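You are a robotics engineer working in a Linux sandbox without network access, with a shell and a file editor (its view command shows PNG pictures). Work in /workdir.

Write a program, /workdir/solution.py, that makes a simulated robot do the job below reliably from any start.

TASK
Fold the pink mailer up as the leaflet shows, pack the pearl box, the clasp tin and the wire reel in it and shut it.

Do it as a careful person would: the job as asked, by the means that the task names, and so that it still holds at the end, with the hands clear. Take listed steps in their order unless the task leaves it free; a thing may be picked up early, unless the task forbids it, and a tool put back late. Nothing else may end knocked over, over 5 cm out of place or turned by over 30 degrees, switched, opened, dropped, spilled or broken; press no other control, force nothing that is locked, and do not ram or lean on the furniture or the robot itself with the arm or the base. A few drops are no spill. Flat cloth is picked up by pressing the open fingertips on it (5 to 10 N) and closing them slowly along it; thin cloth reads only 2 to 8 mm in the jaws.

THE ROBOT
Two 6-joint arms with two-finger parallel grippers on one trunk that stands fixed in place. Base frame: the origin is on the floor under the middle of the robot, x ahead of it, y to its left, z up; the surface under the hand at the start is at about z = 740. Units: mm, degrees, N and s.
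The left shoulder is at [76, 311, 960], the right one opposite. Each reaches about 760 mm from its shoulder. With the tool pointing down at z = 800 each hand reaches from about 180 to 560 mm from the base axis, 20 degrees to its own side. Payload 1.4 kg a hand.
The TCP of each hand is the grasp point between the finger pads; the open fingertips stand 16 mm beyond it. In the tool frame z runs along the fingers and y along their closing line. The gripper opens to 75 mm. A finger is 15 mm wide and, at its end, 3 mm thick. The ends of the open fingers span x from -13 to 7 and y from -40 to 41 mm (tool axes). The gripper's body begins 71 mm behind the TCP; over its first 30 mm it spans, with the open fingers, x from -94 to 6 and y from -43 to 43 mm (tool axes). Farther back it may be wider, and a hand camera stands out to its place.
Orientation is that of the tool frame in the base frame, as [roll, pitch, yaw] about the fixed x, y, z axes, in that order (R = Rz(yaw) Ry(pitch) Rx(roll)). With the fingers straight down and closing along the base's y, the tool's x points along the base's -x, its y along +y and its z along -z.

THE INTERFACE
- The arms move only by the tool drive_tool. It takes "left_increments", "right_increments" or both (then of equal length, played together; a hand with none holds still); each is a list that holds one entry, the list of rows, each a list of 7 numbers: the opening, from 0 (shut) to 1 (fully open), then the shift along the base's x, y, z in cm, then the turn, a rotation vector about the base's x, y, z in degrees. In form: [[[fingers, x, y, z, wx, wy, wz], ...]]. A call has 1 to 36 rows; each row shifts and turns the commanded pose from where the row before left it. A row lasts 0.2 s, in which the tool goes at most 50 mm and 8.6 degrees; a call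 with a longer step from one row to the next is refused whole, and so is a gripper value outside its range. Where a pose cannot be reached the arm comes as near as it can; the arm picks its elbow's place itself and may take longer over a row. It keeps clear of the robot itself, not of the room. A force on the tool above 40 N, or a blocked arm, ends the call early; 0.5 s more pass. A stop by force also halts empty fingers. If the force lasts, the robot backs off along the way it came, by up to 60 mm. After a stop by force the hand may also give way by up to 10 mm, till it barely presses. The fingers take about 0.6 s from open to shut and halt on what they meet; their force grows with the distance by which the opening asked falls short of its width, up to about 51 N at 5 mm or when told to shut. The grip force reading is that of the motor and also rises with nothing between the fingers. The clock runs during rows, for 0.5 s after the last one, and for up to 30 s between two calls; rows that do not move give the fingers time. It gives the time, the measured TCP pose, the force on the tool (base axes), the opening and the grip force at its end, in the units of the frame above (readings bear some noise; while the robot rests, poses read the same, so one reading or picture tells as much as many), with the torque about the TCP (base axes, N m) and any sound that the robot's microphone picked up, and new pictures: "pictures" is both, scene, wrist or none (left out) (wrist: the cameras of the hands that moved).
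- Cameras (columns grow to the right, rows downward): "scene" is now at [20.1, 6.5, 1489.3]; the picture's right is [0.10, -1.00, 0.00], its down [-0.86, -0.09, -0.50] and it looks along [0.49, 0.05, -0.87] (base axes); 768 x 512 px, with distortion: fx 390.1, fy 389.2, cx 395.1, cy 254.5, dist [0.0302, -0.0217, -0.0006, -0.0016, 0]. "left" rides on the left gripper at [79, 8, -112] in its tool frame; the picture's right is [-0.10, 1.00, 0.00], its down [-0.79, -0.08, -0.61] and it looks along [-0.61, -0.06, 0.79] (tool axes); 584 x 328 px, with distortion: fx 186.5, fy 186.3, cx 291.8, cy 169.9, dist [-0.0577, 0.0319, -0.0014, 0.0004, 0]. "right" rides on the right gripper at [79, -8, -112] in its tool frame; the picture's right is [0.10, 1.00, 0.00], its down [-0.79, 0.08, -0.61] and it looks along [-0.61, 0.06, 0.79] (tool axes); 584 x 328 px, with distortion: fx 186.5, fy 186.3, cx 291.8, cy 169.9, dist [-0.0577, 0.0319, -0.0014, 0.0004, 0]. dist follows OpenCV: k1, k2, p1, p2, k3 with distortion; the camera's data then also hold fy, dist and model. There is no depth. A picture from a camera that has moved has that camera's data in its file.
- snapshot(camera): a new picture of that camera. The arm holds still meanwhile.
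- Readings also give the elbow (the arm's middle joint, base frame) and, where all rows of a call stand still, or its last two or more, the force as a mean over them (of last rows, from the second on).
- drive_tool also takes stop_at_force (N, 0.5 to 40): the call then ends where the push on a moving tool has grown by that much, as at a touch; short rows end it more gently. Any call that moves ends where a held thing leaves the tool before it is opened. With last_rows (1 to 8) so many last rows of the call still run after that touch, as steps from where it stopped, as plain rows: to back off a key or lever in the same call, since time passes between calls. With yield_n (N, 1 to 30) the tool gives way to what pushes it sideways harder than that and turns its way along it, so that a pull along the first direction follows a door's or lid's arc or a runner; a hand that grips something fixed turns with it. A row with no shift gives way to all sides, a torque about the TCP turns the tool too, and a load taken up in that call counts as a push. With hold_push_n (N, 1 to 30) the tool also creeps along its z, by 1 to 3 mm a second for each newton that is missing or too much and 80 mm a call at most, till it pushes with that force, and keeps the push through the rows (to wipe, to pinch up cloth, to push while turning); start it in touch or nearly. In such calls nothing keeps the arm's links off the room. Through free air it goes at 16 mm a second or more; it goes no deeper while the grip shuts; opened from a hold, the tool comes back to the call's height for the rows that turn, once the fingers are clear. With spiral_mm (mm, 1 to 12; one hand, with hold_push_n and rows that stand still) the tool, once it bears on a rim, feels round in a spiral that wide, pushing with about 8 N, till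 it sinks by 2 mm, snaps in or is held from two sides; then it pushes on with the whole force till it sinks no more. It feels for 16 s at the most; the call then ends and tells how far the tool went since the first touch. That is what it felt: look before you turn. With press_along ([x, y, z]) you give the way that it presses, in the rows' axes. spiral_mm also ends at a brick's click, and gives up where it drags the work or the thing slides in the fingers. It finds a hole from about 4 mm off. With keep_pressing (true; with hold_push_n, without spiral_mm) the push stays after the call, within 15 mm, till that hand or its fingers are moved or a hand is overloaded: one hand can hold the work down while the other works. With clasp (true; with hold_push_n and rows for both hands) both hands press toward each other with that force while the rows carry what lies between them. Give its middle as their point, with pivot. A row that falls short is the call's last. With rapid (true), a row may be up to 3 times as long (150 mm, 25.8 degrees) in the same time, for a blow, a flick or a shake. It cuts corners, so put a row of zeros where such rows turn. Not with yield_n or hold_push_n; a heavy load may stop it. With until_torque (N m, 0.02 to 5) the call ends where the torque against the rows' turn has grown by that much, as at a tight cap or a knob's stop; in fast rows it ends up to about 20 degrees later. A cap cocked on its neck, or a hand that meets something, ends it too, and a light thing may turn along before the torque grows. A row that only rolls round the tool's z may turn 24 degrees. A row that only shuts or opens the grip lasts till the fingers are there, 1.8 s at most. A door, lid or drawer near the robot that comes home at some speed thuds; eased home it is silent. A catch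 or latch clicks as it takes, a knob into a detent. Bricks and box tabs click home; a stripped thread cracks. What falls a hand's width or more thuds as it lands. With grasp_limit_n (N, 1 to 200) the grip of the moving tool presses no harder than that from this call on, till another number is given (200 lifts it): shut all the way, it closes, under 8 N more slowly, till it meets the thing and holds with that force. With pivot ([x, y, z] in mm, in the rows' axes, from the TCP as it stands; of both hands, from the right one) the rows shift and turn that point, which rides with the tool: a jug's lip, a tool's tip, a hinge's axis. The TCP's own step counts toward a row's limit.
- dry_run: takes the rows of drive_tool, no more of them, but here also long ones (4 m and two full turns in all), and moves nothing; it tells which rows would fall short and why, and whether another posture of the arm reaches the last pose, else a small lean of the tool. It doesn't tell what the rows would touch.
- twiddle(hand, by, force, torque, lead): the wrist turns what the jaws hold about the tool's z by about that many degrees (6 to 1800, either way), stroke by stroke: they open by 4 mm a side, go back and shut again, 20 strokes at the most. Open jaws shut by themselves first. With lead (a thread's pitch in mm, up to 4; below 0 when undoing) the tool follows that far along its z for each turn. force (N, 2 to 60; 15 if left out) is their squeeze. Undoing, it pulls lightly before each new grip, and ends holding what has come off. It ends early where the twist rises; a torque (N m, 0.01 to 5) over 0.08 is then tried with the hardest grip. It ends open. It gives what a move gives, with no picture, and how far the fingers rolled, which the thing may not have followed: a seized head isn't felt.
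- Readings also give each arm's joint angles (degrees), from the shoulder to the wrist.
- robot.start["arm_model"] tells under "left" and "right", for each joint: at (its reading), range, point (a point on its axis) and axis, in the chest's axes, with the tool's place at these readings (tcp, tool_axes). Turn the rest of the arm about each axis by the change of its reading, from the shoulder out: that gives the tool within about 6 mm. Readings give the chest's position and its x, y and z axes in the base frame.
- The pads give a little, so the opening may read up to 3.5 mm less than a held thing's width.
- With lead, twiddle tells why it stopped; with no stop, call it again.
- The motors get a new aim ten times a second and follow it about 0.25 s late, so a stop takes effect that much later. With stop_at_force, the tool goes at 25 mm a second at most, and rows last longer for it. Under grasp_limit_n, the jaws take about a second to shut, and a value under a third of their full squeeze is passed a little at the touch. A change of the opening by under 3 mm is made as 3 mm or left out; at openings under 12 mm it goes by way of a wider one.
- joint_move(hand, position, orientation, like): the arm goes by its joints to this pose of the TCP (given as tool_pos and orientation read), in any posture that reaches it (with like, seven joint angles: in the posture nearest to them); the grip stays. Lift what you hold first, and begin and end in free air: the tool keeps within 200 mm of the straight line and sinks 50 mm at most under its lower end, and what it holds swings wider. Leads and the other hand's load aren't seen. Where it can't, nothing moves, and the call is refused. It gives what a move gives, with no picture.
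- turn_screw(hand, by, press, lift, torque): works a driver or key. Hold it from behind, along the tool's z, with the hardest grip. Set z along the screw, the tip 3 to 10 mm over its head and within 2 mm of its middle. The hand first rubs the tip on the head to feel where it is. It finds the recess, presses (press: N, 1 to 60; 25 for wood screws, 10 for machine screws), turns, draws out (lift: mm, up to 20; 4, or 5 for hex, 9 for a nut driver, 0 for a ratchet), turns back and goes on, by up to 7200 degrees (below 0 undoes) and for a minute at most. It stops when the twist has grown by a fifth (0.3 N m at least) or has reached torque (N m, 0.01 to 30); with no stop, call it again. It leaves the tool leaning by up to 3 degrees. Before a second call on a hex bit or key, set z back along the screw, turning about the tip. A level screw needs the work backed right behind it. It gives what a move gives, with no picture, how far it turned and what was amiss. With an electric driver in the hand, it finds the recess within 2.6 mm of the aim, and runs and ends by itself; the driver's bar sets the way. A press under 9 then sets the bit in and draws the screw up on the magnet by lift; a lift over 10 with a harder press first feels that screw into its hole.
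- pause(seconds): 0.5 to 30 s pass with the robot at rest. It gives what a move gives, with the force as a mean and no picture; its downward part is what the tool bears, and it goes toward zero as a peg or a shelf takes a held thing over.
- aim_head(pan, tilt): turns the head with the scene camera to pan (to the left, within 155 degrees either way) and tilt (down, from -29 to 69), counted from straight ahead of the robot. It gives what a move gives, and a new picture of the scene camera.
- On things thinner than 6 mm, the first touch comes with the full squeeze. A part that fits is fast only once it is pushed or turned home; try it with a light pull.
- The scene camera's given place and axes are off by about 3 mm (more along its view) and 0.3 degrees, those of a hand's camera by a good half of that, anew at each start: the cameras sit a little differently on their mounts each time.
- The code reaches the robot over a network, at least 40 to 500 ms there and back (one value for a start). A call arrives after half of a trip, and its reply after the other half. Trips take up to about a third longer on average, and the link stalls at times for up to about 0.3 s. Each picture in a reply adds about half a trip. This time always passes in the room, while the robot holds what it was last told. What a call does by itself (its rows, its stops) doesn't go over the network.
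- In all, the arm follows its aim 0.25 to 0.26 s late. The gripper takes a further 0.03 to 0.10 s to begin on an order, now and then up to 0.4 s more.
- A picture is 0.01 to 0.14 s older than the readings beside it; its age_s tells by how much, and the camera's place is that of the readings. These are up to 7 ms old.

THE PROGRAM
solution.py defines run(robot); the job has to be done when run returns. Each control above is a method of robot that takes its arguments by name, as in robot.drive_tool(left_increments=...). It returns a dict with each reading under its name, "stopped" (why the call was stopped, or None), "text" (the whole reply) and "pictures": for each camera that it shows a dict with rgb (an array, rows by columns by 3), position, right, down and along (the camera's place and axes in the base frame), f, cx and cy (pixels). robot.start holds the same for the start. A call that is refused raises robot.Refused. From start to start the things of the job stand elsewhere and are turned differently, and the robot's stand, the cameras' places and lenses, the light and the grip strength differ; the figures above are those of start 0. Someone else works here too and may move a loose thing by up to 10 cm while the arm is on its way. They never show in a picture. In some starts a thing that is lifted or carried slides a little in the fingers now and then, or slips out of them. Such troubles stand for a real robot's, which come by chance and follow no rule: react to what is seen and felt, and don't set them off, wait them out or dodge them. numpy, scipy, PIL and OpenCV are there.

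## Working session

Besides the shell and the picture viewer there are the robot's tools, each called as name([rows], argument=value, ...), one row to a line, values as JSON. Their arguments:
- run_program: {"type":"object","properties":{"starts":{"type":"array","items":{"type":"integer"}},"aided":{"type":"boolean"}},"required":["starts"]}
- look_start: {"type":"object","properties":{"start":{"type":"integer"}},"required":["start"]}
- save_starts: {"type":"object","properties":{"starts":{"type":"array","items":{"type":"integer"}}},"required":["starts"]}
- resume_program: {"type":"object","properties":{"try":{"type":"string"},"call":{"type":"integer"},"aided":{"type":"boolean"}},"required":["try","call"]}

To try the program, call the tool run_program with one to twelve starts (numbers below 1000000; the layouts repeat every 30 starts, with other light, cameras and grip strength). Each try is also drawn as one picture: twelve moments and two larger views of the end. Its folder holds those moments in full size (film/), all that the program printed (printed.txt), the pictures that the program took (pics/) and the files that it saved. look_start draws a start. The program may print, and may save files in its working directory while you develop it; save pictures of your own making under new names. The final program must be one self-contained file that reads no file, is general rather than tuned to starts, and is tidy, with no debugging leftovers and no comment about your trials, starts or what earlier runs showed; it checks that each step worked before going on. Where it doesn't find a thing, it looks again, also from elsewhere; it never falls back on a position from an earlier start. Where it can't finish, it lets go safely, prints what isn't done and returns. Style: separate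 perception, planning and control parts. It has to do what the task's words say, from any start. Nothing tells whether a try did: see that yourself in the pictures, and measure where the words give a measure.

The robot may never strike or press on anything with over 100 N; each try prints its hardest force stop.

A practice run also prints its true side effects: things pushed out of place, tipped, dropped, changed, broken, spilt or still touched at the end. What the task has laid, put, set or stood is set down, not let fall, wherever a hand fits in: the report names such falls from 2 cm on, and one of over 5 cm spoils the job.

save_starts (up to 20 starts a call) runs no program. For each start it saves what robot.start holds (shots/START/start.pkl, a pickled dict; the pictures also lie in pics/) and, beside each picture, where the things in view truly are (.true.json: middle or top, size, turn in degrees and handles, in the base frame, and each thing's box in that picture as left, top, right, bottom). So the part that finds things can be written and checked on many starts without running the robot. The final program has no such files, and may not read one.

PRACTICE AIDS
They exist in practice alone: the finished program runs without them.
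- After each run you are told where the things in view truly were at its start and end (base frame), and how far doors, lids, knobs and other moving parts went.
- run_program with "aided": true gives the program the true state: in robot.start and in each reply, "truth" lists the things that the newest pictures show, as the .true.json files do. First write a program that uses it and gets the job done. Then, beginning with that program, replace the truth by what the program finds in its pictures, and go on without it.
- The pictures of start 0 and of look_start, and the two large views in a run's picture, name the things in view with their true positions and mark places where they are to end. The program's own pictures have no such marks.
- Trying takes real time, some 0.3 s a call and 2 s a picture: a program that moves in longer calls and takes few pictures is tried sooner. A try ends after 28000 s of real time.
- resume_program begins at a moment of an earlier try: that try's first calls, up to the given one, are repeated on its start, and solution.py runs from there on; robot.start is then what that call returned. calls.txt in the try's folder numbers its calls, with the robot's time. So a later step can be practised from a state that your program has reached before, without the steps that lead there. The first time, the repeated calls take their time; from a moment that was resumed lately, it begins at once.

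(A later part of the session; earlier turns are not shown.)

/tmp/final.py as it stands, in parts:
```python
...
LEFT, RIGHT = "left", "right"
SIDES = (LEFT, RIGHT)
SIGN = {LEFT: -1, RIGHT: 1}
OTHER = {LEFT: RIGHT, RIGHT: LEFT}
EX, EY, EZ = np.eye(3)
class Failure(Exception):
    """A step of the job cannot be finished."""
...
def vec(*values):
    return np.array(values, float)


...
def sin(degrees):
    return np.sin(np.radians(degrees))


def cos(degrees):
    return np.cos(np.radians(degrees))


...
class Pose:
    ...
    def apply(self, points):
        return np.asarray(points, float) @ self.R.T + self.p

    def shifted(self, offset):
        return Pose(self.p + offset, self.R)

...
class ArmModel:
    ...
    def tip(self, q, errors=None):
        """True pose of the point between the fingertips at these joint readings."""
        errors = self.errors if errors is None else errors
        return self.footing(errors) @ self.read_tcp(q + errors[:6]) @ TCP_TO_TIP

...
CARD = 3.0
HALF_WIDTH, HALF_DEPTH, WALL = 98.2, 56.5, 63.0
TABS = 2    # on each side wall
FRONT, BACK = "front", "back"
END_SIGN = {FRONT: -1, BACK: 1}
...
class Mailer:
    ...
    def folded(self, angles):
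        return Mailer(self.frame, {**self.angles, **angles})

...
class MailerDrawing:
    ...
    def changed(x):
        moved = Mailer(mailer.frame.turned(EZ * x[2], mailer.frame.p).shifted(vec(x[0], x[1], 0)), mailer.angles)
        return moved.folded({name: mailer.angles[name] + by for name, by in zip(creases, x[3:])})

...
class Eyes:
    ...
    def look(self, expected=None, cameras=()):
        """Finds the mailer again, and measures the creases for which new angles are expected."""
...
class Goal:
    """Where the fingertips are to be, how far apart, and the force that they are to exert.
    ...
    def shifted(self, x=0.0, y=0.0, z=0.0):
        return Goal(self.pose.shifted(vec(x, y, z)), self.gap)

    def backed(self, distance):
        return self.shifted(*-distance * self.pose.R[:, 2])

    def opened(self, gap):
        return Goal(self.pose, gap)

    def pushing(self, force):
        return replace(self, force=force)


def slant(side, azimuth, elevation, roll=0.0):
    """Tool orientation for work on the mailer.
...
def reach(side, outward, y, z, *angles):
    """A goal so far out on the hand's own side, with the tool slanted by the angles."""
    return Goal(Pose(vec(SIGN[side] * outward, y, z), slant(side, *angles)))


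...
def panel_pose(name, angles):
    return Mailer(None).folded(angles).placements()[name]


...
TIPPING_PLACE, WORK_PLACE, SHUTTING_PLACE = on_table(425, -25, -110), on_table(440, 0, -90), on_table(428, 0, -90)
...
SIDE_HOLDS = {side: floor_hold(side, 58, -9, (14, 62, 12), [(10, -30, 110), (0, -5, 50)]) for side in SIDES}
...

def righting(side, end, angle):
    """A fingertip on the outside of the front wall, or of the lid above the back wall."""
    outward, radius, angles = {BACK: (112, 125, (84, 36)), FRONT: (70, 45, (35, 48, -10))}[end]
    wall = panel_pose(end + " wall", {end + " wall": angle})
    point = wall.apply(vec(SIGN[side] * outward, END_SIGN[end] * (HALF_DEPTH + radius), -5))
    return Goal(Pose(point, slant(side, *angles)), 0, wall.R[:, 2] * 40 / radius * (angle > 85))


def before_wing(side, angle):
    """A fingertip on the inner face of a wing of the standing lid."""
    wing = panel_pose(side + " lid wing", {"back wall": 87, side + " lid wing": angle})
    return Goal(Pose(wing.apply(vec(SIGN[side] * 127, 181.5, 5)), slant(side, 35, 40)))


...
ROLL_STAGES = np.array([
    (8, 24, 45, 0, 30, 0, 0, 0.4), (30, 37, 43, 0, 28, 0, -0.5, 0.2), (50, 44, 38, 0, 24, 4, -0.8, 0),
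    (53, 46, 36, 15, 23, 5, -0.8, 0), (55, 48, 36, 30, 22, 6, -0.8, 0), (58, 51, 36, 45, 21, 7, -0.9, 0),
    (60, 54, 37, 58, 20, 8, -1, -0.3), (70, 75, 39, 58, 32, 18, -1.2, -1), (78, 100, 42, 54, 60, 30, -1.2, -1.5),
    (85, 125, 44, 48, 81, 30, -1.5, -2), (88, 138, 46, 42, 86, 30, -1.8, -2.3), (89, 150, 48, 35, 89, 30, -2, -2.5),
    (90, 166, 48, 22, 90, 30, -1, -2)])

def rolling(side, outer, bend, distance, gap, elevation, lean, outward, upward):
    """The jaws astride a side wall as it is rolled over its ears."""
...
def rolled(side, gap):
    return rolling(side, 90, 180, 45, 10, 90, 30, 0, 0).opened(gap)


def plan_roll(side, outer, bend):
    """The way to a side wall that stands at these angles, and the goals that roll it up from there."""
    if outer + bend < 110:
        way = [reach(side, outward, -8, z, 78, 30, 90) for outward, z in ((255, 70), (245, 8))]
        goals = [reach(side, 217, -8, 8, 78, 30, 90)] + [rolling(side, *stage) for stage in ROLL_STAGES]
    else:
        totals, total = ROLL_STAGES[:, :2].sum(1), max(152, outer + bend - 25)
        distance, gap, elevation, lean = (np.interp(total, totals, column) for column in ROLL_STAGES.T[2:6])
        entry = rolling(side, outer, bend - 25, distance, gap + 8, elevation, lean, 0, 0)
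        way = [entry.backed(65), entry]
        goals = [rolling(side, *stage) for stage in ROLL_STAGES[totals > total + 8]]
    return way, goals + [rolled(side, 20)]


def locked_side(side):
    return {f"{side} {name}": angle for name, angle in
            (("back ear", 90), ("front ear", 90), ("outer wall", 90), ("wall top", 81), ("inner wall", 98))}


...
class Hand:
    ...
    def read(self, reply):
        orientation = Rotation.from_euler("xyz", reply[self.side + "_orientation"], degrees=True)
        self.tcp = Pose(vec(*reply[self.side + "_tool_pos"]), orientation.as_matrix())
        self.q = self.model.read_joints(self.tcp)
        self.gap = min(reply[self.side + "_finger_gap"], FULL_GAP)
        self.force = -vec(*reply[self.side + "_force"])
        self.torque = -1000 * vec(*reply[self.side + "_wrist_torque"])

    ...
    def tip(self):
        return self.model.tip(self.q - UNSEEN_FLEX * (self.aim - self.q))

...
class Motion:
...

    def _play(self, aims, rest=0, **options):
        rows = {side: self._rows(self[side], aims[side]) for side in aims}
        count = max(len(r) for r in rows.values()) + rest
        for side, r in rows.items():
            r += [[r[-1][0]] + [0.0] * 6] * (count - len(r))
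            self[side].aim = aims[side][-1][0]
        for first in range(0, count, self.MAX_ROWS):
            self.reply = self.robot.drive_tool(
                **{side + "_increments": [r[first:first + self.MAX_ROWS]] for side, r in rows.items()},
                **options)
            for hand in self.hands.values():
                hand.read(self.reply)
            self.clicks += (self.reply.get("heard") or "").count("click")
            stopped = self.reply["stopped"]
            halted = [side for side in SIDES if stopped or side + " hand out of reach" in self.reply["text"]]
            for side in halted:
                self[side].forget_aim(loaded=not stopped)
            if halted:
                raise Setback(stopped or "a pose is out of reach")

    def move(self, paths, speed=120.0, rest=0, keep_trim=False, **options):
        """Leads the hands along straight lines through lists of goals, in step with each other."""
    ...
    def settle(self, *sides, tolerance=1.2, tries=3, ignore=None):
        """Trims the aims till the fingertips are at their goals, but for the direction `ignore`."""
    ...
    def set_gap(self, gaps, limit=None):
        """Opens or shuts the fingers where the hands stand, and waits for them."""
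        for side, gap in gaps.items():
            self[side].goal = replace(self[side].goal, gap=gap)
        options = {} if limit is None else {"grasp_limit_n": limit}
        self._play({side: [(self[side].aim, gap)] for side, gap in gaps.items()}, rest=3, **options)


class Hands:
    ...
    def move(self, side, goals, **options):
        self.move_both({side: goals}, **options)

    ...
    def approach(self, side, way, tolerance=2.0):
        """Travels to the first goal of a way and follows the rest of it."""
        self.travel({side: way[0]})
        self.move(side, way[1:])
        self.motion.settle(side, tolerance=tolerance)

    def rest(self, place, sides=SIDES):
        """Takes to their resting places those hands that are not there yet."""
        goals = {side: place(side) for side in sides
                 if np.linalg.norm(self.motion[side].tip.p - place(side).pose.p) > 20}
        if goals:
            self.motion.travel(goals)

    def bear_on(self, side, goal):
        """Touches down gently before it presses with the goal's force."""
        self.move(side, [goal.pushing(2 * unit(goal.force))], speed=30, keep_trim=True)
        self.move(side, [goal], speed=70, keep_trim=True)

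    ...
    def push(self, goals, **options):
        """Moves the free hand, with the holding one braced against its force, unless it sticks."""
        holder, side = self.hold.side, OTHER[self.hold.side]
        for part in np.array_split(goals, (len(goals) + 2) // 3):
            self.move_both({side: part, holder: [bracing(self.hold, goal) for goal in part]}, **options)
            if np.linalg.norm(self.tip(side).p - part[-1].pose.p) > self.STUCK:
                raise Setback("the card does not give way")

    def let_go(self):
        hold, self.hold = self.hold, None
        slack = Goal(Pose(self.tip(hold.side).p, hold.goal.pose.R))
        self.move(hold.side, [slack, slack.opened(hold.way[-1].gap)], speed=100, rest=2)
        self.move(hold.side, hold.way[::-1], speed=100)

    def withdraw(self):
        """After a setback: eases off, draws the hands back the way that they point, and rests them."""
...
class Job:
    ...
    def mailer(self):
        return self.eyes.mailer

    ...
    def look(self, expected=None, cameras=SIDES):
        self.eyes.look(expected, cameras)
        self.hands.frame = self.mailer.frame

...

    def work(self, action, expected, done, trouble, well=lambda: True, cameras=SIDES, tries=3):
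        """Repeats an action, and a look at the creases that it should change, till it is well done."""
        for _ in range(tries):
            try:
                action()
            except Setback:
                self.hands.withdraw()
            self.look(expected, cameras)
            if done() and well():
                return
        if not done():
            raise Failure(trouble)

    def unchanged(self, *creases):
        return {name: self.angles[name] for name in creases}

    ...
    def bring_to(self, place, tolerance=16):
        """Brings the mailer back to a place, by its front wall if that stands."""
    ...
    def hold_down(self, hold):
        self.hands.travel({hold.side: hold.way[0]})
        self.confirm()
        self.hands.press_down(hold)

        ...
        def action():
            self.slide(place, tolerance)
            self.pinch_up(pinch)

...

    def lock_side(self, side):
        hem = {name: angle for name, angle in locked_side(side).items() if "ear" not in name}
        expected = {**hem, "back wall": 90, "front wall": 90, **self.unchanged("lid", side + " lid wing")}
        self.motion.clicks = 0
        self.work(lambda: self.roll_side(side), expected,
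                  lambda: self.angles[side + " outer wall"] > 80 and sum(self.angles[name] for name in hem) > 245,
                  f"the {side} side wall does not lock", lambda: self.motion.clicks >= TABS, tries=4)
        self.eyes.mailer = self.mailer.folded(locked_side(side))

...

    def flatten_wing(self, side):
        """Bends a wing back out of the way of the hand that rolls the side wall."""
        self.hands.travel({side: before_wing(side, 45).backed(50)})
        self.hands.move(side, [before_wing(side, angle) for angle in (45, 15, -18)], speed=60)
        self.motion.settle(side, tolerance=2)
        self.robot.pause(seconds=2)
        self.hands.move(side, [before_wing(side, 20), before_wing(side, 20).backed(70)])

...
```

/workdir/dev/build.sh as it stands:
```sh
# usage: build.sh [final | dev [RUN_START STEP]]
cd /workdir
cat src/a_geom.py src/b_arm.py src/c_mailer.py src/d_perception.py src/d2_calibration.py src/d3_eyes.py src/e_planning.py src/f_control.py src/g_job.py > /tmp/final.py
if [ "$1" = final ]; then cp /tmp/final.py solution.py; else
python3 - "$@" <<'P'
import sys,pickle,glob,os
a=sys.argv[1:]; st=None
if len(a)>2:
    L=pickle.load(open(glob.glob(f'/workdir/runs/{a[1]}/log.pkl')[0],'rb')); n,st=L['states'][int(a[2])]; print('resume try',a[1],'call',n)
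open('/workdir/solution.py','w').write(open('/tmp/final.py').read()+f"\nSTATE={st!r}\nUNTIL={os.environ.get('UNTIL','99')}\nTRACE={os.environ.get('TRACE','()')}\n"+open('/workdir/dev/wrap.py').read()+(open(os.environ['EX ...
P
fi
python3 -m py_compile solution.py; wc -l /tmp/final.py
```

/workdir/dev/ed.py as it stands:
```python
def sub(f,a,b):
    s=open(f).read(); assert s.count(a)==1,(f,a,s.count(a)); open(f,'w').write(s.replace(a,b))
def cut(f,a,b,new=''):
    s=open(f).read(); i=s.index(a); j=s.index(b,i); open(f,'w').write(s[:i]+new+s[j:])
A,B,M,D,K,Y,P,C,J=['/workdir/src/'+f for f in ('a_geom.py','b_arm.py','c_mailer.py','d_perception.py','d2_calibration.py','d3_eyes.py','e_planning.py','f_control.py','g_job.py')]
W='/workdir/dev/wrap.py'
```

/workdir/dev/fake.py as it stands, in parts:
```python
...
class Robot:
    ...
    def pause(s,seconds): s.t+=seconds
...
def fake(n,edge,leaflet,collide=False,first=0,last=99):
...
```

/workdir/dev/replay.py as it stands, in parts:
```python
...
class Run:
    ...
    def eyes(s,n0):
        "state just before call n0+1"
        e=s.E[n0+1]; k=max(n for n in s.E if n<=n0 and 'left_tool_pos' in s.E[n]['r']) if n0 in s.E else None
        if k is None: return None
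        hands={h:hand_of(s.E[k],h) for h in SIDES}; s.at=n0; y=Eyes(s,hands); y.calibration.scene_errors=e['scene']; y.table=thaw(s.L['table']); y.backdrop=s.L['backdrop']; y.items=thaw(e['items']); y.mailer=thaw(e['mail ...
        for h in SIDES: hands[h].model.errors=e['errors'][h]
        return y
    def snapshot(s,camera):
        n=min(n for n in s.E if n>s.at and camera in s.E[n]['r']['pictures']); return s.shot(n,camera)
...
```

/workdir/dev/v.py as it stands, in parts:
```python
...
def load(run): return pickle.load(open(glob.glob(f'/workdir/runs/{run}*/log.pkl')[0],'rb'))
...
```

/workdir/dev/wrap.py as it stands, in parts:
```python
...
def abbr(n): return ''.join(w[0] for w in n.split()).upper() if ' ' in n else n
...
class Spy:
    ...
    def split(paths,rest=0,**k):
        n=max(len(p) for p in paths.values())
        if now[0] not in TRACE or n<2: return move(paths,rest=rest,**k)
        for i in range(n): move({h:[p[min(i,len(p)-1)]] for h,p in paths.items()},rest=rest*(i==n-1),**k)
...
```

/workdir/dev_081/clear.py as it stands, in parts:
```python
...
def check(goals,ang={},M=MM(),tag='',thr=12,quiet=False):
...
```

```bash
cd /workdir && cat dev/fake.py; cat dev/fakeall.py
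```

```text
import sys,pickle,json,glob,functools,collections
exec(open('/tmp/final.py').read())
np.set_printoptions(precision=0, suppress=True, linewidth=200)
src=open('/workdir/dev/clear.py').read(); exec(src[src.index('def MM'):src.index('import itertools')])
LAY={}
for s in range(30):
    t=json.load(open(glob.glob(f'/workdir/shots/{s}/pics/*scene*.true.json')[0])); t=t['things'] if isinstance(t,dict) else t
    LAY[s]={x['name']:x for x in t}
def where():
    f=sys._getframe()
    while f:
        if isinstance(f.f_locals.get('self'),Job) and f.f_code.co_name not in('work','look','<lambda>','play','aim'): return f.f_code.co_name
        f=f.f_back
class Robot:
    Refused=KeyError
    def __init__(s,n): s.start=pickle.load(open(f'/workdir/shots/{n}/start.pkl','rb')); s.t=0
    def pause(s,seconds): s.t+=seconds
    def aim_head(s,**k): pass
def fake(n,edge,leaflet,collide=False,first=0,last=99):
    R=Robot(n); job=Job(R); L=LAY[n]; e=job.eyes; m=L['pink mailer']; e.table=Table(edge,leaflet); e.mailer=Mailer(on_table(*m['centre'][:2],m['yaw'])); job.hands.frame=e.mailer.frame
    for it in e.items: it.pose=on_table(*L[it.name]['centre'][:2],L[it.name]['yaw'])
    def look(expected=None,cameras=()): e.mailer=e.mailer.folded(expected or {})
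    e.look=look; e.mailer_has_moved=lambda: False; e.spot=lambda c,i: []; job.holds=lambda s,i: True; job.calibrate=lambda v: None
    worst=collections.defaultdict(lambda:(99,)); hits=collections.defaultdict(lambda:(99,)); low=[]; counts=collections.Counter(); mode=['move']
    def play(aims,rest=0,**o):
        w=where(); R.t+=0.2*(max(len(a) for a in aims.values())+rest)+0.8; counts['calls']+=1
        if collide and mode[0]=='swing':
            for k in range(0,max(len(a) for a in aims.values()),1):
                G={h:Goal(e.mailer.frame.inverse()@job.motion[h].model.tip(aims[h][k][0] if h in aims else job.motion[h].model.joints(job.motion[h].goal.pose)),round(job.motion[h].goal.gap)) for h in SIDES}
                for d,nm in check(G,e.mailer.angles,e.mailer.frame,quiet=True)[:3]:
                    if 'joint' not in nm and (nm[0]+'.'!=nm[:2] or {'l':LEFT,'r':RIGHT}[nm[0]] in aims): hits[w,nm]=min(hits[w,nm],(round(d),k,len(list(aims.values())[0])))
        for h,a in aims.items():
            H=job.motion[h]; H.aim=a[-1][0]; H.q=H.model.joints(H.goal.pose); H.gap=H.goal.gap
            if w=='pinch_up' and H.gap==0: H.gap=66
    job.motion._play=play; job.motion.settle=lambda *a,**k: None
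    sw=job.motion._swing
    def swing(g,**o): mode[0]='swing'; sw(g,**o); mode[0]='move'
    job.motion.travel=swing
    Hand.tip=property(lambda H: H.goal.pose if hasattr(H,"goal") else H.model.tip(H.q))
    for h in SIDES:
        def aim(goal,H=job.motion[h],h=h):
            q=H.model.joints(goal.pose); w=where(); mg=min(H.model.margin(goal.pose),q[2]-35); k=(w,h[0]); worst[k]=min(worst[k],(round(mg),tuple(int(v) for v in q)))
            if w not in('pick','set_down'):
                for B in H.model.bodies(q,goal.gap,0)[:5]: low.extend([(*p[:2],w) for p in B[B[:,2]<762]])
            return Hand.aim_for(H,goal)
        job.motion[h].aim_for=aim
    drag=job.drag
    def fdrag(tr):
        drag(tr); a,b=[np.array([tr[h][k].p for h in SIDES]) for k in (0,-1)]; ang=lambda p: np.degrees(np.arctan2(*(p[1]-p[0])[1::-1]))
        e.mailer=e.mailer.placed(e.mailer.frame.turned(EZ*(ang(b)-ang(a)),a[0]).shifted(b[0]-a[0])); counts['drags']+=1
    job.drag=fdrag
    sd=job.set_down; parks=[]
    def fsd(s,i,spot): sd(s,i,spot); parks.append((i.name[:5],*map(int,spot[:2])))
    job.set_down=fsd
    err=''
    for i,(name,step) in enumerate(job.steps()):
        if i==0: job.hands.rest(clear_of_table); continue
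        if i>last: break
        try: step()
        except (Failure,Setback) as x: err=f'FAIL {i} {x}'; break
    return dict(err=err,worst=worst,hits=hits,low=low,counts=counts,t=R.t,parks=parks)
if __name__=='__main__':
    for edge,leaf in ((190,674),(340,815)):
        r=fake(8 if edge==190 else 16,edge,leaf,True); print(edge,r['err'],r['counts'],r['t'],r['parks'])
        print(' joints',[(k,v) for k,v in r['worst'].items() if v[0]<10])
        print(' hits',[(k,v) for k,v in r['hits'].items() if v[0]<12])
        P=np.array([p[:2] for p in r['low']]); print(' low',P.min(0),P.max(0),{p[2] for p in r['low'] if abs(p[1])>300})
exec(open('/workdir/dev/fake.py').read().split("if __name__")[0])
import os
if not os.path.exists('/workdir/dev/tables.json'):
    T={}
    for s in range(30):
        st=pickle.load(open(f'/workdir/shots/{s}/start.pkl','rb')); j=Job(Robot(s)); t=find_table(j.eyes.sight('scene',st).picture); T[s]=(round(t.edge),round(t.leaflet))
    json.dump(T,open('/workdir/dev/tables.json','w'))
T=json.load(open('/workdir/dev/tables.json'))
for s in (map(int,sys.argv[2:]) if sys.argv[2:] else range(30)):
    r=fake(s,*T[str(s)],False,last=int(sys.argv[1])); m=LAY[s]['pink mailer']
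    print(s,T[str(s)],[int(v) for v in m['centre'][:2]],m['yaw'],r['err'],r['counts']['drags'],r['parks'],[(k,v[0]) for k,v in r['worst'].items() if v[0]<5],flush=True)
```

```bash
cd /workdir && cat dev/wrap.py; sed -n '/def MM/,/import itertools/p' dev/clear.py
```

```text
import pickle, base64, time, zlib, traceback, sys
np.set_printoptions(precision=0, suppress=True, linewidth=200)
def abbr(n): return ''.join(w[0] for w in n.split()).upper() if ' ' in n else n
def things(r):
    t=r.get('truth',[]); return t['things'] if isinstance(t,dict) else t
def freeze(o):
    if isinstance(o,(Pose,Goal,Mailer,Item,Table,Hold)): return ('@',type(o).__name__,freeze(vars(o)))
    if isinstance(o,dict): return {k:freeze(v) for k,v in o.items()}
    if isinstance(o,list): return [freeze(v) for v in o]
    return o
def thaw(o):
    if isinstance(o,tuple) and len(o)==3 and isinstance(o[0],str) and o[0]=='@': return globals()[o[1]](**thaw(o[2]))
    if isinstance(o,dict): return {k:thaw(v) for k,v in o.items()}
    if isinstance(o,list): return [thaw(v) for v in o]
    return o
class Spy:
    def __init__(s,robot): s.robot=robot; s.start=robot.start; s.Refused=robot.Refused; s.n=0; s.log=[]; s.ang={}; s.items={}; s.fresh=set(); s.M=None; s.raw=None; s.job=None; s.t=0; s.take(robot.start)
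    def take(s,r):
        seen={}; s.t=r.get('time_s',s.t)
        for x in things(r):
            if x['name']=='pink mailer': s.M=on_table(*x['centre'][:2],x['yaw']); s.raw=x
            elif 'now' in x: n=x['name'][12:]; n='tuck' if 'tuck' in n else n; s.ang[n]=x['now']; seen[n]=x
            elif 'pink' not in x['name']: s.items[x['name']]=x
        if not seen or s.M is None: return
        s.fresh=set(seen); ax=lambda n: s.M.R.T@vec(*seen[n]['axis'])
        def tilt(n,e):
            u=ax(n)*(-1 if 'right' in n else 1)*e; return np.degrees(np.arctan2(u[2],u[1]*e))
        def put(n,v):
            if n not in s.fresh and len(v): s.ang[n]=float(np.mean(v)); s.fresh.add(n)
        for end,e in END_SIGN.items(): put(end+' wall',[tilt(n,e) for n in seen if n.endswith(end+' ear')])
        if 'back wall' in s.fresh: put('lid',[wrap(tilt(n,1)-s.ang['back wall']) for n in seen if 'wing' in n])
    def where(s):
        f=sys._getframe(); o=[]
        while f:
            if isinstance(f.f_locals.get('self'),Job) and f.f_code.co_name not in('work','look','<lambda>'): o.append(f.f_code.co_name)
            f=f.f_back
        return o[0] if o else ''
    def __getattr__(s,k):
        def f(**kw):
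            r=getattr(s.robot,k)(**kw); s.n+=1; s.take(r); j=s.job
            q={a:b for a,b in r.items() if a!='pictures'}; q['pictures']={c:{a:b for a,b in p.items() if a!='rgb'} for c,p in r.get('pictures',{}).items()}
            s.log.append(dict(n=s.n,where=s.where(),call=k,r=q,ang=dict(s.ang),fresh=set(s.fresh),raw=s.raw,frame=freeze(j.hands.frame),mailer=freeze(j.eyes.mailer),items=freeze(j.eyes.items),
                goal={h:freeze(j.motion[h].goal) for h in SIDES},aim={h:j.motion[h].aim for h in SIDES},errors={h:j.motion[h].model.errors for h in SIDES},scene=j.eyes.calibration.scene_errors))
            odd=[x for x in r['text'].split('\n') if not x.startswith(('left_','right_','chest','head','time_s','left joints','right joints','stops so far'))]
            if odd and k not in('snapshot','aim_head'): print(' !',s.n,s.where(),' | '.join(odd)[:110])
            return r
        return f
def state_of(job,spy,step):
    e=job.eyes; d=dict(step=step,n=spy.n,ang=spy.ang,table=e.table,mailer=e.mailer,items=e.items,backdrop=e.backdrop,scene=e.calibration.scene_errors,packers=job.packers)
    for h in SIDES: a=job.motion[h]; d[h]=[a.model.errors,a.aim,a.trim,a.goal]
    return base64.b64encode(zlib.compress(pickle.dumps(freeze(d)))).decode()
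def restore(job,spy,state):
    d=thaw(pickle.loads(zlib.decompress(base64.b64decode(state)))); e=job.eyes; spy.n=d['n']; spy.ang={**d['ang'],**spy.ang}
    e.table,e.mailer,e.items,e.backdrop,e.calibration.scene_errors,job.packers=[d[k] for k in('table','mailer','items','backdrop','scene','packers')]; job.hands.frame=e.mailer.frame
    for h in SIDES: a=job.motion[h]; a.model.errors,a.aim,a.trim,a.goal=d[h]
    return d['step']
def run(robot):
    spy=Spy(robot); job=Job(spy); spy.job=job; first=restore(job,spy,STATE) if STATE else 0; states={}; V=open('verbose.txt','w'); looks=[]
    look=job.eyes.look; t0=time.process_time(); now=[first]
    def loud(expected=None,cameras=()):
        n0=spy.n; before=freeze(job.mailer); look(expected,cameras); m=job.mailer; f=m.frame
        looks.append(dict(n0=n0,n=spy.n,expected=expected,cameras=cameras,before=before,after=freeze(m),where=spy.where()))
        o=f'{spy.n} {spy.where()} {f.p[:2]} {yaw_of(f):.0f}'
        if spy.M: o+=f' d{f.p[:2]-spy.M.p[:2]} {wrap(yaw_of(f)-yaw_of(spy.M)):.0f} t{spy.raw["tilt"]}'
        print(o,*[f'{abbr(k)} {m.angles[k]:.0f}/{spy.ang.get(k,0):.0f}'+'?'*(k not in spy.fresh) for k in expected or ()],file=V)
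    job.eyes.look=loud
    init=Setback.__init__
    def noisy(self,*a): init(self,*a); print(' setback',spy.n,spy.where(),str(a[0])[:60]); print(' setback',spy.n,spy.where(),a,file=V)
    Setback.__init__=noisy
    play=job.motion._play
    def traced(*a,**k):
        play(*a,**k)
        if now[0] in TRACE: r=job.motion.reply; [spy.snapshot(camera=c) for c in ['scene']+[c for c in SIDES if c in TRACE]]; job.motion.reply=r
    job.motion._play=traced
    move=job.motion.move
    def split(paths,rest=0,**k):
        n=max(len(p) for p in paths.values())
        if now[0] not in TRACE or n<2: return move(paths,rest=rest,**k)
        for i in range(n): move({h:[p[min(i,len(p)-1)]] for h,p in paths.items()},rest=rest*(i==n-1),**k)
    job.motion.move=split
    work=job.work
    def counted(action,expected,done,trouble,*a,**k):
        def d():
            ok=done()
            if not ok or a and not a[0](): print(' redo',spy.n,trouble[4:],*[f'{abbr(k)} {job.angles[k]:.0f}/{spy.ang.get(k,0):.0f}' for k in expected])
            return ok
        if TRACE: k['tries']=1
        work(action,expected,d,trouble,*a,**k)
    job.work=counted
    try:
        for i,(name,step) in enumerate(job.steps()):
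            if i<first: continue
            now[0]=i; states[i]=(spy.n,state_of(job,spy,i)); print('--',i,name,spy.n,spy.t,file=V)
            if i>UNTIL: break
            step()
        print('DONE',end=' ')
    except (Failure,Setback,robot.Refused) as e: print('FAILED step',now[0],spy.n,repr(e)[:150])
    except Exception: print(traceback.format_exc()[-900:])
    finally:
        pickle.dump(dict(log=spy.log,states=states,looks=looks,table=freeze(job.eyes.table),backdrop=job.eyes.backdrop),open('log.pkl','wb')); V.close()
        print(f'calls {spy.n} t {spy.t:.0f} cpu {time.process_time()-t0:.0f}')
def MM(cx=400,cy=0,yaw=-90): return Pose(vec(cx,cy,740),turn(EZ*yaw))
def _box(x,y,z,st=9):
    g=[np.linspace(a,b,max(2,int((b-a)/st)+2)) for a,b in (x,y,z)]
    P=np.stack(np.meshgrid(*g),-1).reshape(-1,3); m=np.zeros(len(P),bool)
    for k,(a,b) in enumerate((x,y,z)): m|=(P[:,k]==a)|(P[:,k]==b)
    return P[m]
def _cyl(a,b,r,st=12):
    a=vec(*a);b=vec(*b);d=unit(b-a);u=unit(np.cross(d,vec(.3,.5,.81)));v=np.cross(d,u)
    return np.array([a+(b-a)*t+r*(u*cos(p)+v*sin(p)) for t in np.linspace(0,1,int(np.linalg.norm(b-a)/st)+2) for p in np.linspace(0,360,max(4,int(6.3*r/st)),endpoint=False)])
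import functools
@functools.lru_cache(None)
def hand_parts(h,gap):
    def fing(ds):
        F=[]
        for d in ds:
            th=3+d*0.17
            for x in np.linspace(-5-0.95*d,4,int(d/7)+3):
                for y in (0,th):
                    F+=[(x,gap/2+y,-d),(x,-gap/2-y,-d)]
        return np.array(F)
    cy=-8*SIGN[h]
    return dict(tip=fing([0,4,8]),finger=fing(np.linspace(16,87,13)),body=_box((-97,3),(-43,43),(-117,-87)),motor=_cyl((-47,0,-117),(-47,0,-215),31),
                cam=np.vstack([_box((62,92),(cy-13,cy+13),(-150,-124)),_cyl((-20,0,-150),(70,cy,-138),5)]))
def hand_pts(h,g,M):
    m=ArmModel(h); w=M@g.pose; q=m.joints(w); pts=m.chain(q)[0]; Mi=M.inverse()
    P={k:g.pose.apply(v) for k,v in hand_parts(h,g.gap).items()}
    P['wrist']=Mi.apply(_cyl(pts[4]+0.35*(pts[4]-pts[3]),pts[3]+0.4*(pts[3]-pts[4]),36)); P['fore']=Mi.apply(_cyl(pts[3],pts[3]+0.8*(pts[2]-pts[3]),36,18))
    ax=m.chain(q)[1][4]*-SIGN[h]
    P['j5']=Mi.apply(_cyl(pts[4]+ax*30,pts[4]+ax*100,31))
    return P,q
def pdist(P,name,pose):
    L=pose.inverse().apply(P); O=PANELS[name].outline[:,:2]; A=O; B=np.roll(O,-1,0); E=B-A; D=L[:,None,:2]-A
    t=np.clip((D*E).sum(-1)/(E*E).sum(-1),0,1); d=np.linalg.norm(D-t[...,None]*E,axis=-1).min(1)
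    ins=(((A[:,1]>L[:,1:2])!=(B[:,1]>L[:,1:2]))&(L[:,:1]<A[:,0]+(L[:,1:2]-A[:,1])*E[:,0]/(E[:,1]+1e-9))).sum(1)%2==1
    d[ins]=0; r=np.hypot(d,L[:,2]).min()-1.5
    z=L[ins,2]
    if len(z) and z.min()<0<z.max() and r<5: r=-min(-z.min(),z.max())
    return r
def check(goals,ang={},M=MM(),tag='',thr=12,quiet=False):
    from scipy.spatial import cKDTree
    pl=Mailer(M).folded(ang).placements(); H={}; out=[]; o=''
    OL={n:pl[n].apply(PANELS[n].outline) for n in PANELS}; lo={n:v.min(0) for n,v in OL.items()}; hi={n:v.max(0) for n,v in OL.items()}
    for h,g in goals.items():
        H[h],q=hand_pts(h,g,M); m=ArmModel(h); w=g.seen_from(M); d=1.06*m.wind_up(q,w.force,w.pose.apply(w.contact))
        mg=min(m.margin(w.pose),(q+d-JOINT_LOW).min(),(JOINT_HIGH-q-d).min(),q[2]-35)
        o+=f' {h[0]} q{q} mg{mg:.0f} wind{np.linalg.norm(m.read_tcp(q).p-m.read_tcp(q+d).p):.0f}'; out.append((mg+5,h[0]+'.joint'))
        for k,P in H[h].items():
            if k=='tip': continue
            lo_,hi_=P.min(0),P.max(0)
            if k!='finger': out.append((P[:,2].min(),f'{h[0]}.{k}-table'))
            W=M.apply(P); out.append((np.hypot(np.maximum(W[:,0]-156,0),np.maximum(abs(W[:,2]-886)-7,0)).min(),f'{h[0]}.{k}-plate'))
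            for n in PANELS:
                if ((lo[n]-hi_)>35).any() or ((lo_-hi[n])>35).any(): continue
                if k=='finger' and pl[n].apply(PANELS[n].outline)[:,2].max()<4: continue
                out.append((pdist(P,n,pl[n])+(5 if k=='finger' else 0),f'{h[0]}.{k}-{n}'))
    if len(H)==2:
        T={k:cKDTree(v) for k,v in H[RIGHT].items()}
        for a,P in H[LEFT].items():
            for b in T: out.append((T[b].query(P)[0].min()-10,f'{a}-{b}'))
    for h,g in goals.items():
        w=M@g.pose; out.append(((w.apply(vec(76,0,-127))[0]-170)/2,h[0]+'.camx')); mm=ArmModel(h); out.append(((mm.chain(mm.joints(w))[0][4][0]-175)/2,h[0]+'.wx'))
    out.sort()
    if not quiet: print(tag,o,'|',', '.join(f'{n} {d:.0f}' for d,n in out if d<thr and 'joint' not in n))
    return out
import itertools
```

```bash
cd /workdir && cat > /tmp/q.py <<'E'
import pickle,glob
for f in sorted(glob.glob('/workdir/runs/*/log.pkl')):
    try: L=pickle.load(open(f,'rb'))
    except Exception as e: continue
    o=[(e['n'],e['call'],e['where'],e['r'].get('heard')) for e in L['log'] if e['r'].get('heard') or 'click' in e['r'].get('text','')]
    if o: print(f.split('/')[-2],o)
E
python3 /tmp/q.py; grep -l click runs/*/printed.txt | tr '\n' ' '; grep -h click runs/*/printed.txt | cut -c1-200 | tail -20
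```

```text
runs/055_start8/printed.txt runs/058_start8/printed.txt runs/099_start8/printed.txt runs/105_start3/printed.txt runs/105_start8/printed.txt    ! 287 heard: click, click
   ! 335 heard: click, click
 ! 511 roll_side heard: click, click
 ! 403 snap_tabs heard: click, click
 ! 462 snap_tabs heard: click, click
 ! 631 snap_tabs heard: click, clickTraceback (most recent call last):
  File "/tmp/q.py", line 5, in <module>
    o=[(e['n'],e['call'],e['where'],e['r'].get('heard')) for e in L['log'] if e['r'].get('heard') or 'click' in e['r'].get('text','')]
                                                                  ~^^^^^^^
TypeError: list indices must be integers or slices, not str
```

```bash
cd /workdir && cat > /tmp/q.py <<'E'
exec(open('/workdir/dev/fake.py').read().split("if __name__")[0])
def rb(side,angle,az,el,out=80,rad=52,roll=90,behind=4):
    wall = panel_pose("back wall", {"back wall": angle})
    return Goal(Pose(wall.apply(vec(SIGN[side]*out, HALF_DEPTH+rad, -behind)), slant(side,az,el,roll)))
ang={'back wall':80,'front wall':80,**{f'{s} {e} ear':88 for s in SIDES for e in(BACK,FRONT)},'left inner wall':18,'right inner wall':18}
for az in (95,105,115,125):
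  for el in (20,28,36):
    for roll in (90,60):
      side=LEFT
      check({side:rb(side,80,az,el,roll=roll),OTHER[side]:SIDE_HOLDS[OTHER[side]].goal},ang,WORK_PLACE,tag=f'{az} {el} {roll}')
E
python3 /tmp/q.py | cut -c1-220
```

```text
95 20 90  l q[ 6. 76. 49. 51. 20.  3.] mg14 wind0 r q[ 34.  38. 110.   5.  99.  30.] mg63 wind73 | l.finger-left back ear 4, l.finger-back wall 4, l.body-left lid wing 6, l.finger-left lid wing 7, l.finger-lid 10, r.body
95 20 60  l q[  7.  70.  56.  48.  20. -24.] mg18 wind0 r q[ 34.  38. 110.   5.  99.  30.] mg63 wind73 | l.body-left lid wing 2, l.finger-back wall 3, l.finger-left back ear 4, l.finger-left lid wing 6, l.finger-lid 10, 
95 28 90  l q[ 7. 73. 51. 52. 28.  5.] mg16 wind0 r q[ 34.  38. 110.   5.  99.  30.] mg63 wind73 | l.body-left lid wing -8, l.finger-left lid wing 3, l.finger-left back ear 4, l.finger-back wall 5, l.finger-lid 8, r.body
95 28 60  l q[  9.  68.  57.  49.  28. -23.] mg22 wind0 r q[ 34.  38. 110.   5.  99.  30.] mg63 wind73 | l.body-left lid wing -15, l.finger-back wall 2, l.finger-left lid wing 4, l.finger-left back ear 4, l.finger-lid 8,
95 36 90  l q[ 9. 70. 51. 53. 36.  6.] mg16 wind0 r q[ 34.  38. 110.   5.  99.  30.] mg63 wind73 | l.body-left lid wing -10, l.finger-left lid wing -1, l.finger-back wall 5, l.finger-left back ear 5, l.finger-lid 7, r.bo
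95 36 60  l q[ 10.  66.  56.  51.  36. -21.] mg21 wind0 r q[ 34.  38. 110.   5.  99.  30.] mg63 wind73 | l.body-left lid wing -30, l.finger-left lid wing -6, l.finger-back wall 2, l.finger-left back ear 4, l.finger-lid 6
105 20 90  l q[  7.  94.  14.  93.  21. -22.] mg-21 wind0 r q[ 34.  38. 110.   5.  99.  30.] mg63 wind73 | l.finger-back wall 5, l.finger-left back ear 6, l.body-left lid wing 7, l.finger-left lid wing 7, r.body-right fr
105 20 60  l q[  8.  91.  14.  93.  21. -50.] mg-21 wind0 r q[ 34.  38. 110.   5.  99.  30.] mg63 wind73 | l.finger-back wall 4, l.finger-left back ear 4, l.body-left lid wing 5, l.finger-left lid wing 9, r.body-right fr
105 28 90  l q[  8.  91.  14.  88.  29. -14.] mg-21 wind0 r q[ 34.  38. 110.   5.  99.  30.] mg63 wind73 | l.body-left lid wing 0, l.finger-left lid wing 5, l.finger-back wall 5, l.finger-left back ear 6, l.finger-lid 9,
105 28 60  l q[  9.  89.  14.  88.  29. -42.] mg-21 wind0 r q[ 34.  38. 110.   5.  99.  30.] mg63 wind73 | l.body-left lid wing -5, l.finger-back wall 4, l.finger-left back ear 5, l.finger-left lid wing 5, l.finger-lid 9
105 36 90  l q[10. 89. 14. 85. 36. -9.] mg-21 wind0 r q[ 34.  38. 110.   5.  99.  30.] mg63 wind73 | l.body-left lid wing -2, l.finger-left lid wing 4, l.finger-back wall 5, l.finger-left back ear 6, l.finger-lid 7, r.bo
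105 36 60  l q[ 11.  87.  14.  85.  36. -37.] mg-21 wind0 r q[ 34.  38. 110.   5.  99.  30.] mg63 wind73 | l.body-left lid wing -20, l.finger-left lid wing 3, l.finger-back wall 5, l.finger-left back ear 6, l.finger-lid 
115 20 90  l q[  9.  95.  14. 109.  26. -41.] mg-21 wind0 r q[ 34.  38. 110.   5.  99.  30.] mg63 wind73 | l.finger-back wall 7, l.finger-left back ear 8, l.finger-left lid wing 9, r.body-right front ear 10, l.finger-lid
115 20 60  l q[  9.  92.  14. 111.  25. -70.] mg-23 wind0 r q[ 34.  38. 110.   5.  99.  30.] mg63 wind73 | l.finger-left back ear 6, l.finger-back wall 6, l.body-left lid wing 10, r.body-right front ear 10, l.finger-left
115 28 90  l q[ 10.  92.  14. 101.  32. -30.] mg-21 wind0 r q[ 34.  38. 110.   5.  99.  30.] mg63 wind73 | l.finger-back wall 7, l.finger-left lid wing 7, l.finger-left back ear 9, l.finger-lid 9, l.body-left lid wing 10
115 28 60  l q[ 11.  90.  14. 102.  31. -59.] mg-21 wind0 r q[ 34.  38. 110.   5.  99.  30.] mg63 wind73 | l.body-left lid wing -1, l.finger-back wall 5, l.finger-left back ear 6, l.finger-left lid wing 8, r.body-right f
115 36 90  l q[ 11.  89.  14.  96.  38. -23.] mg-21 wind0 r q[ 34.  38. 110.   5.  99.  30.] mg63 wind73 | l.body-left lid wing 4, l.finger-left lid wing 6, l.finger-back wall 7, l.finger-lid 7, l.finger-left back ear 8,
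115 36 60  l q[ 12.  87.  14.  96.  38. -51.] mg-21 wind0 r q[ 34.  38. 110.   5.  99.  30.] mg63 wind73 | l.body-left lid wing -11, l.finger-back wall 5, l.finger-left lid wing 5, l.finger-left back ear 7, l.finger-lid 
125 20 90  l q[ 10.  95.  14. 120.  31. -53.] mg-32 wind0 r q[ 34.  38. 110.   5.  99.  30.] mg63 wind73 | l.finger-back wall 10, r.body-right front ear 10, l.finger-left back ear 10, l.finger-left lid wing 11
125 20 60  l q[ 11.  93.  14. 121.  31. -83.] mg-33 wind0 r q[ 34.  38. 110.   5.  99.  30.] mg63 wind73 | l.finger-back wall 9, l.finger-left back ear 9, r.body-right front ear 10
125 28 90  l q[ 11.  92.  14. 111.  36. -43.] mg-23 wind0 r q[ 34.  38. 110.   5.  99.  30.] mg63 wind73 | l.finger-left lid wing 9, l.finger-back wall 9, r.body-right front ear 10, l.finger-lid 10, l.finger-left back ea
125 28 60  l q[ 12.  90.  14. 112.  36. -72.] mg-24 wind0 r q[ 34.  38. 110.   5.  99.  30.] mg63 wind73 | l.body-left lid wing 5, l.finger-back wall 8, l.finger-left back ear 8, l.finger-left lid wing 10, r.body-right f
125 36 90  l q[ 13.  90.  14. 104.  42. -35.] mg-21 wind0 r q[ 34.  38. 110.   5.  99.  30.] mg63 wind73 | l.finger-left lid wing 7, l.finger-lid 8, l.finger-back wall 8, r.body-right front ear 10, l.finger-left back ear
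125 36 60  l q[ 14.  88.  14. 105.  41. -64.] mg-21 wind0 r q[ 34.  38. 110.   5.  99.  30.] mg63 wind73 | l.body-left lid wing -1, l.finger-back wall 7, l.finger-left lid wing 8, l.finger-left back ear 8, l.finger-lid 1
```

```bash
cd /workdir && cat > /tmp/e.py <<'E'
exec(open('/workdir/dev/ed.py').read())
cut(P,'def righting(','def before_wing','''def righting(side, end, angle):
    """A fingertip on the outside of the front or the back wall, near its end."""
    outward, angles = {BACK: (86, (90, 18, 90)), FRONT: (70, (35, 48, -10))}[end]
    wall = panel_pose(end + " wall", {end + " wall": angle})
    point = wall.apply(vec(SIGN[side] * outward, END_SIGN[end] * (HALF_DEPTH + 48), -5.5))
    return Goal(Pose(point, slant(side, *angles)), 0, wall.R[:, 2] * 0.8 * (angle > 85))


''')
sub(P,'''    (90, 166, 48, 22, 90, 30, -1, -2)])''','''    (90, 155, 51, 33, 90, 30, -2, -3.5)])''')
sub(P,'rolling(side, 90, 180, 45, 10, 90, 30, 0, 0)','rolling(side, 90, 180, 48, 10, 90, 30, 0, 0)')
sub(P,'''        goals = [rolling(side, *stage) for stage in ROLL_STAGES[totals > total + 8]]
    return way, goals + [rolled(side, 20)]
''','''        goals = [rolling(side, *stage) for stage in ROLL_STAGES[totals > min(total + 8, totals[-2])]]
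    return way, goals


def on_wall_top(side, down=0.0):
    return reach(side, 92, -5, 68, 78, 30, 90).pushing(-down * EZ)
''')
sub(C,'''            for hand in self.hands.values():
                hand.read(self.reply)
            self.clicks += (self.reply.get("heard") or "").count("click")
''','''            self._read()
''')
sub(C,'''    def _play(self''','''    def _read(self):
        for hand in self.hands.values():
            hand.read(self.reply)
        self.clicks += (self.reply.get("heard") or "").count("click")

    def wait(self, seconds):
        self.reply = self.robot.pause(seconds=seconds)
        self._read()

    def _play(self''')
s=open(J).read()
import re
s=re.sub(r'self\.robot\.pause\(seconds=(\d+)\)',r'self.motion.wait(\1)',s); open(J,'w').write(s)
cut(J,'    def work(self','    def unchanged','''    def attempt(self, action, expected, cameras=SIDES):
        """Tries an action, and looks at the creases that it should have changed."""
        try:
            action()
        except Setback:
            self.hands.withdraw()
        self.look(expected, cameras)

    def work(self, action, expected, done, trouble, well=lambda: True, cameras=SIDES, tries=3):
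        """Repeats an action till it is well done."""
        for _ in range(tries):
            self.attempt(action, expected, cameras)
            if done() and well():
                return
        if not done():
            raise Failure(trouble)

''')
cut(J,'    def lock_side(','    def flatten_wing','''    def side_stands(self, side):
        outer, top, inner = (self.angles[f"{side} {name}"] for name in HEM)
        return outer > 80 and outer + top + inner > 245

    def lock_side(self, side):
        hem = {name: angle for name, angle in locked_side(side).items() if "ear" not in name}
        expected = {**hem, "back wall": 90, "front wall": 90, **self.unchanged("lid", side + " lid wing")}
        self.motion.clicks = 0
        for _ in range(4):
            self.attempt(lambda: self.roll_side(side), expected)
            if self.side_stands(side) and self.motion.clicks < TABS:
                self.attempt(lambda: self.press_side(side), expected)
            if self.side_stands(side) and self.motion.clicks >= TABS:
                self.eyes.mailer = self.mailer.folded(locked_side(side))
                return
        raise Failure(f"the {side} side wall does not lock")

    def roll_side(self, side):
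        self.bring_to(WORK_PLACE)
        self.hold_down(SIDE_HOLDS[OTHER[side]])
        outer, top, inner = (self.angles[f"{side} {name}"] for name in HEM)
        if outer < 70 and not self.side_stands(OTHER[side]):
            for end in (BACK, FRONT):
                self.right_wall(side, end)
        if self.angles[side + " lid wing"] > 8:
            self.flatten_wing(side)
        way, goals = plan_roll(side, outer, top + inner)
        self.hands.approach(side, way, 1.2)
        self.hands.move(side, goals[:1], speed=40, keep_trim=True)
        self.hands.push(goals, speed=50)
        self.motion.settle(side)
        self.motion.wait(3)
        self.hands.let_go()
        self.snap_tabs(side)
        free = rolled(side, 30).backed(75)
        self.hands.move(side, [free, free.shifted(SIGN[side] * 30, 0, 25)])
        self.hands.rest(gate)

    def snap_tabs(self, side):
        """Pinches the wall flat, then drags its inner half down with a light grip till the tabs click."""
        shut = rolled(side, 0)
        for grip in (8, 12, 6):
            self.hands.move(side, [shut.opened(gap) for gap in (26, 21, 16, 0)],
                            speed=40, keep_trim=True, rest=5, grasp_limit_n=200)
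            if self.motion[side].gap < 4 * CARD and self.motion.clicks < TABS:
                self.motion.set_gap({side: 0}, limit=grip)
                self.hands.move(side, [shut.pushing(24 * vec(0, sin(20), -cos(20)))], speed=40, keep_trim=True, rest=4)
                self.hands.move(side, [shut], speed=80, keep_trim=True)
            self.motion.set_gap({side: 30}, limit=200)
            if self.motion.clicks >= TABS:
                return
            self.motion.settle(side, tolerance=2)

    def press_side(self, side):
        """Pushes down on a wall that stands with its tabs at their slots."""
        top = on_wall_top(side)
        way = [top.shifted(SIGN[side] * 60, -15, 40), top.shifted(z=8)]
        self.hands.approach(side, way, 1.2)
        self.hands.bear_on(side, on_wall_top(side, 10))
        self.motion.wait(1)
        self.hands.move(side, [top], speed=60, keep_trim=True)
        self.hands.move(side, way[::-1])
        self.hands.rest(gate)

    def right_wall(self, side, end):
        """Nudges a wall almost upright, so that its ear lies where the side wall will close over it."""
        start, clear = righting(side, end, 56), {BACK: (SIGN[side] * 95, 0, 20), FRONT: (SIGN[side] * 20, -10, 60)}[end]
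        self.hands.approach(side, [start.shifted(*clear), start])
        self.hands.push([righting(side, end, angle) for angle in (70, 84)], speed=50)
        self.motion.settle(side)
        self.hands.move(side, [righting(side, end, 88)], speed=20, keep_trim=True)
        self.motion.settle(side)
        done = righting(side, end, 74)
        self.hands.push([done, done.shifted(*clear)])

''')
sub(M,'''TABS = 2    # on each side wall
''','''HEM, TABS = ("outer wall", "wall top", "inner wall"), 2    # of each side wall
''')
E
python3 /tmp/e.py
cat > dev/x1.py <<'E'
def peek(job,label,side,keys):
    r=job.motion.reply; spy=job.robot; spy.snapshot(camera='scene'); job.motion.reply=r
    H=job.motion[side]; t=job.hands.tip(side).p
    print(spy.n,label,t,'F',job.hands.frame.R.T@H.force,f"g{H.gap:.1f} gf{r[side+'_gripper_force']:.0f}",*[f"{abbr(k)}{v:.1f}"+'?'*(k not in spy.fresh) for k,v in spy.ang.items() if abbr(k) in keys])
def after(cls,name,keys):
    f=getattr(cls,name)
    def g(self,side,*a):
        K=[side[0].upper()+k for k in ('OW','WT','IW')]+['BW','FW']
        if name=='snap_tabs': peek(self,'before snap',side,K)
        f(self,side,*a); peek(self,name+str(a),side,keys or K)
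    setattr(cls,name,g)
after(Job,'right_wall',['BW','FW','lid']); after(Job,'snap_tabs',None); after(Job,'press_side',None)
E
EXP=dev/x1.py UNTIL=8 sh dev/build.sh dev 105_start0 7
```

```text
resume try 105_start0 call 409
2226 /tmp/final.py
```

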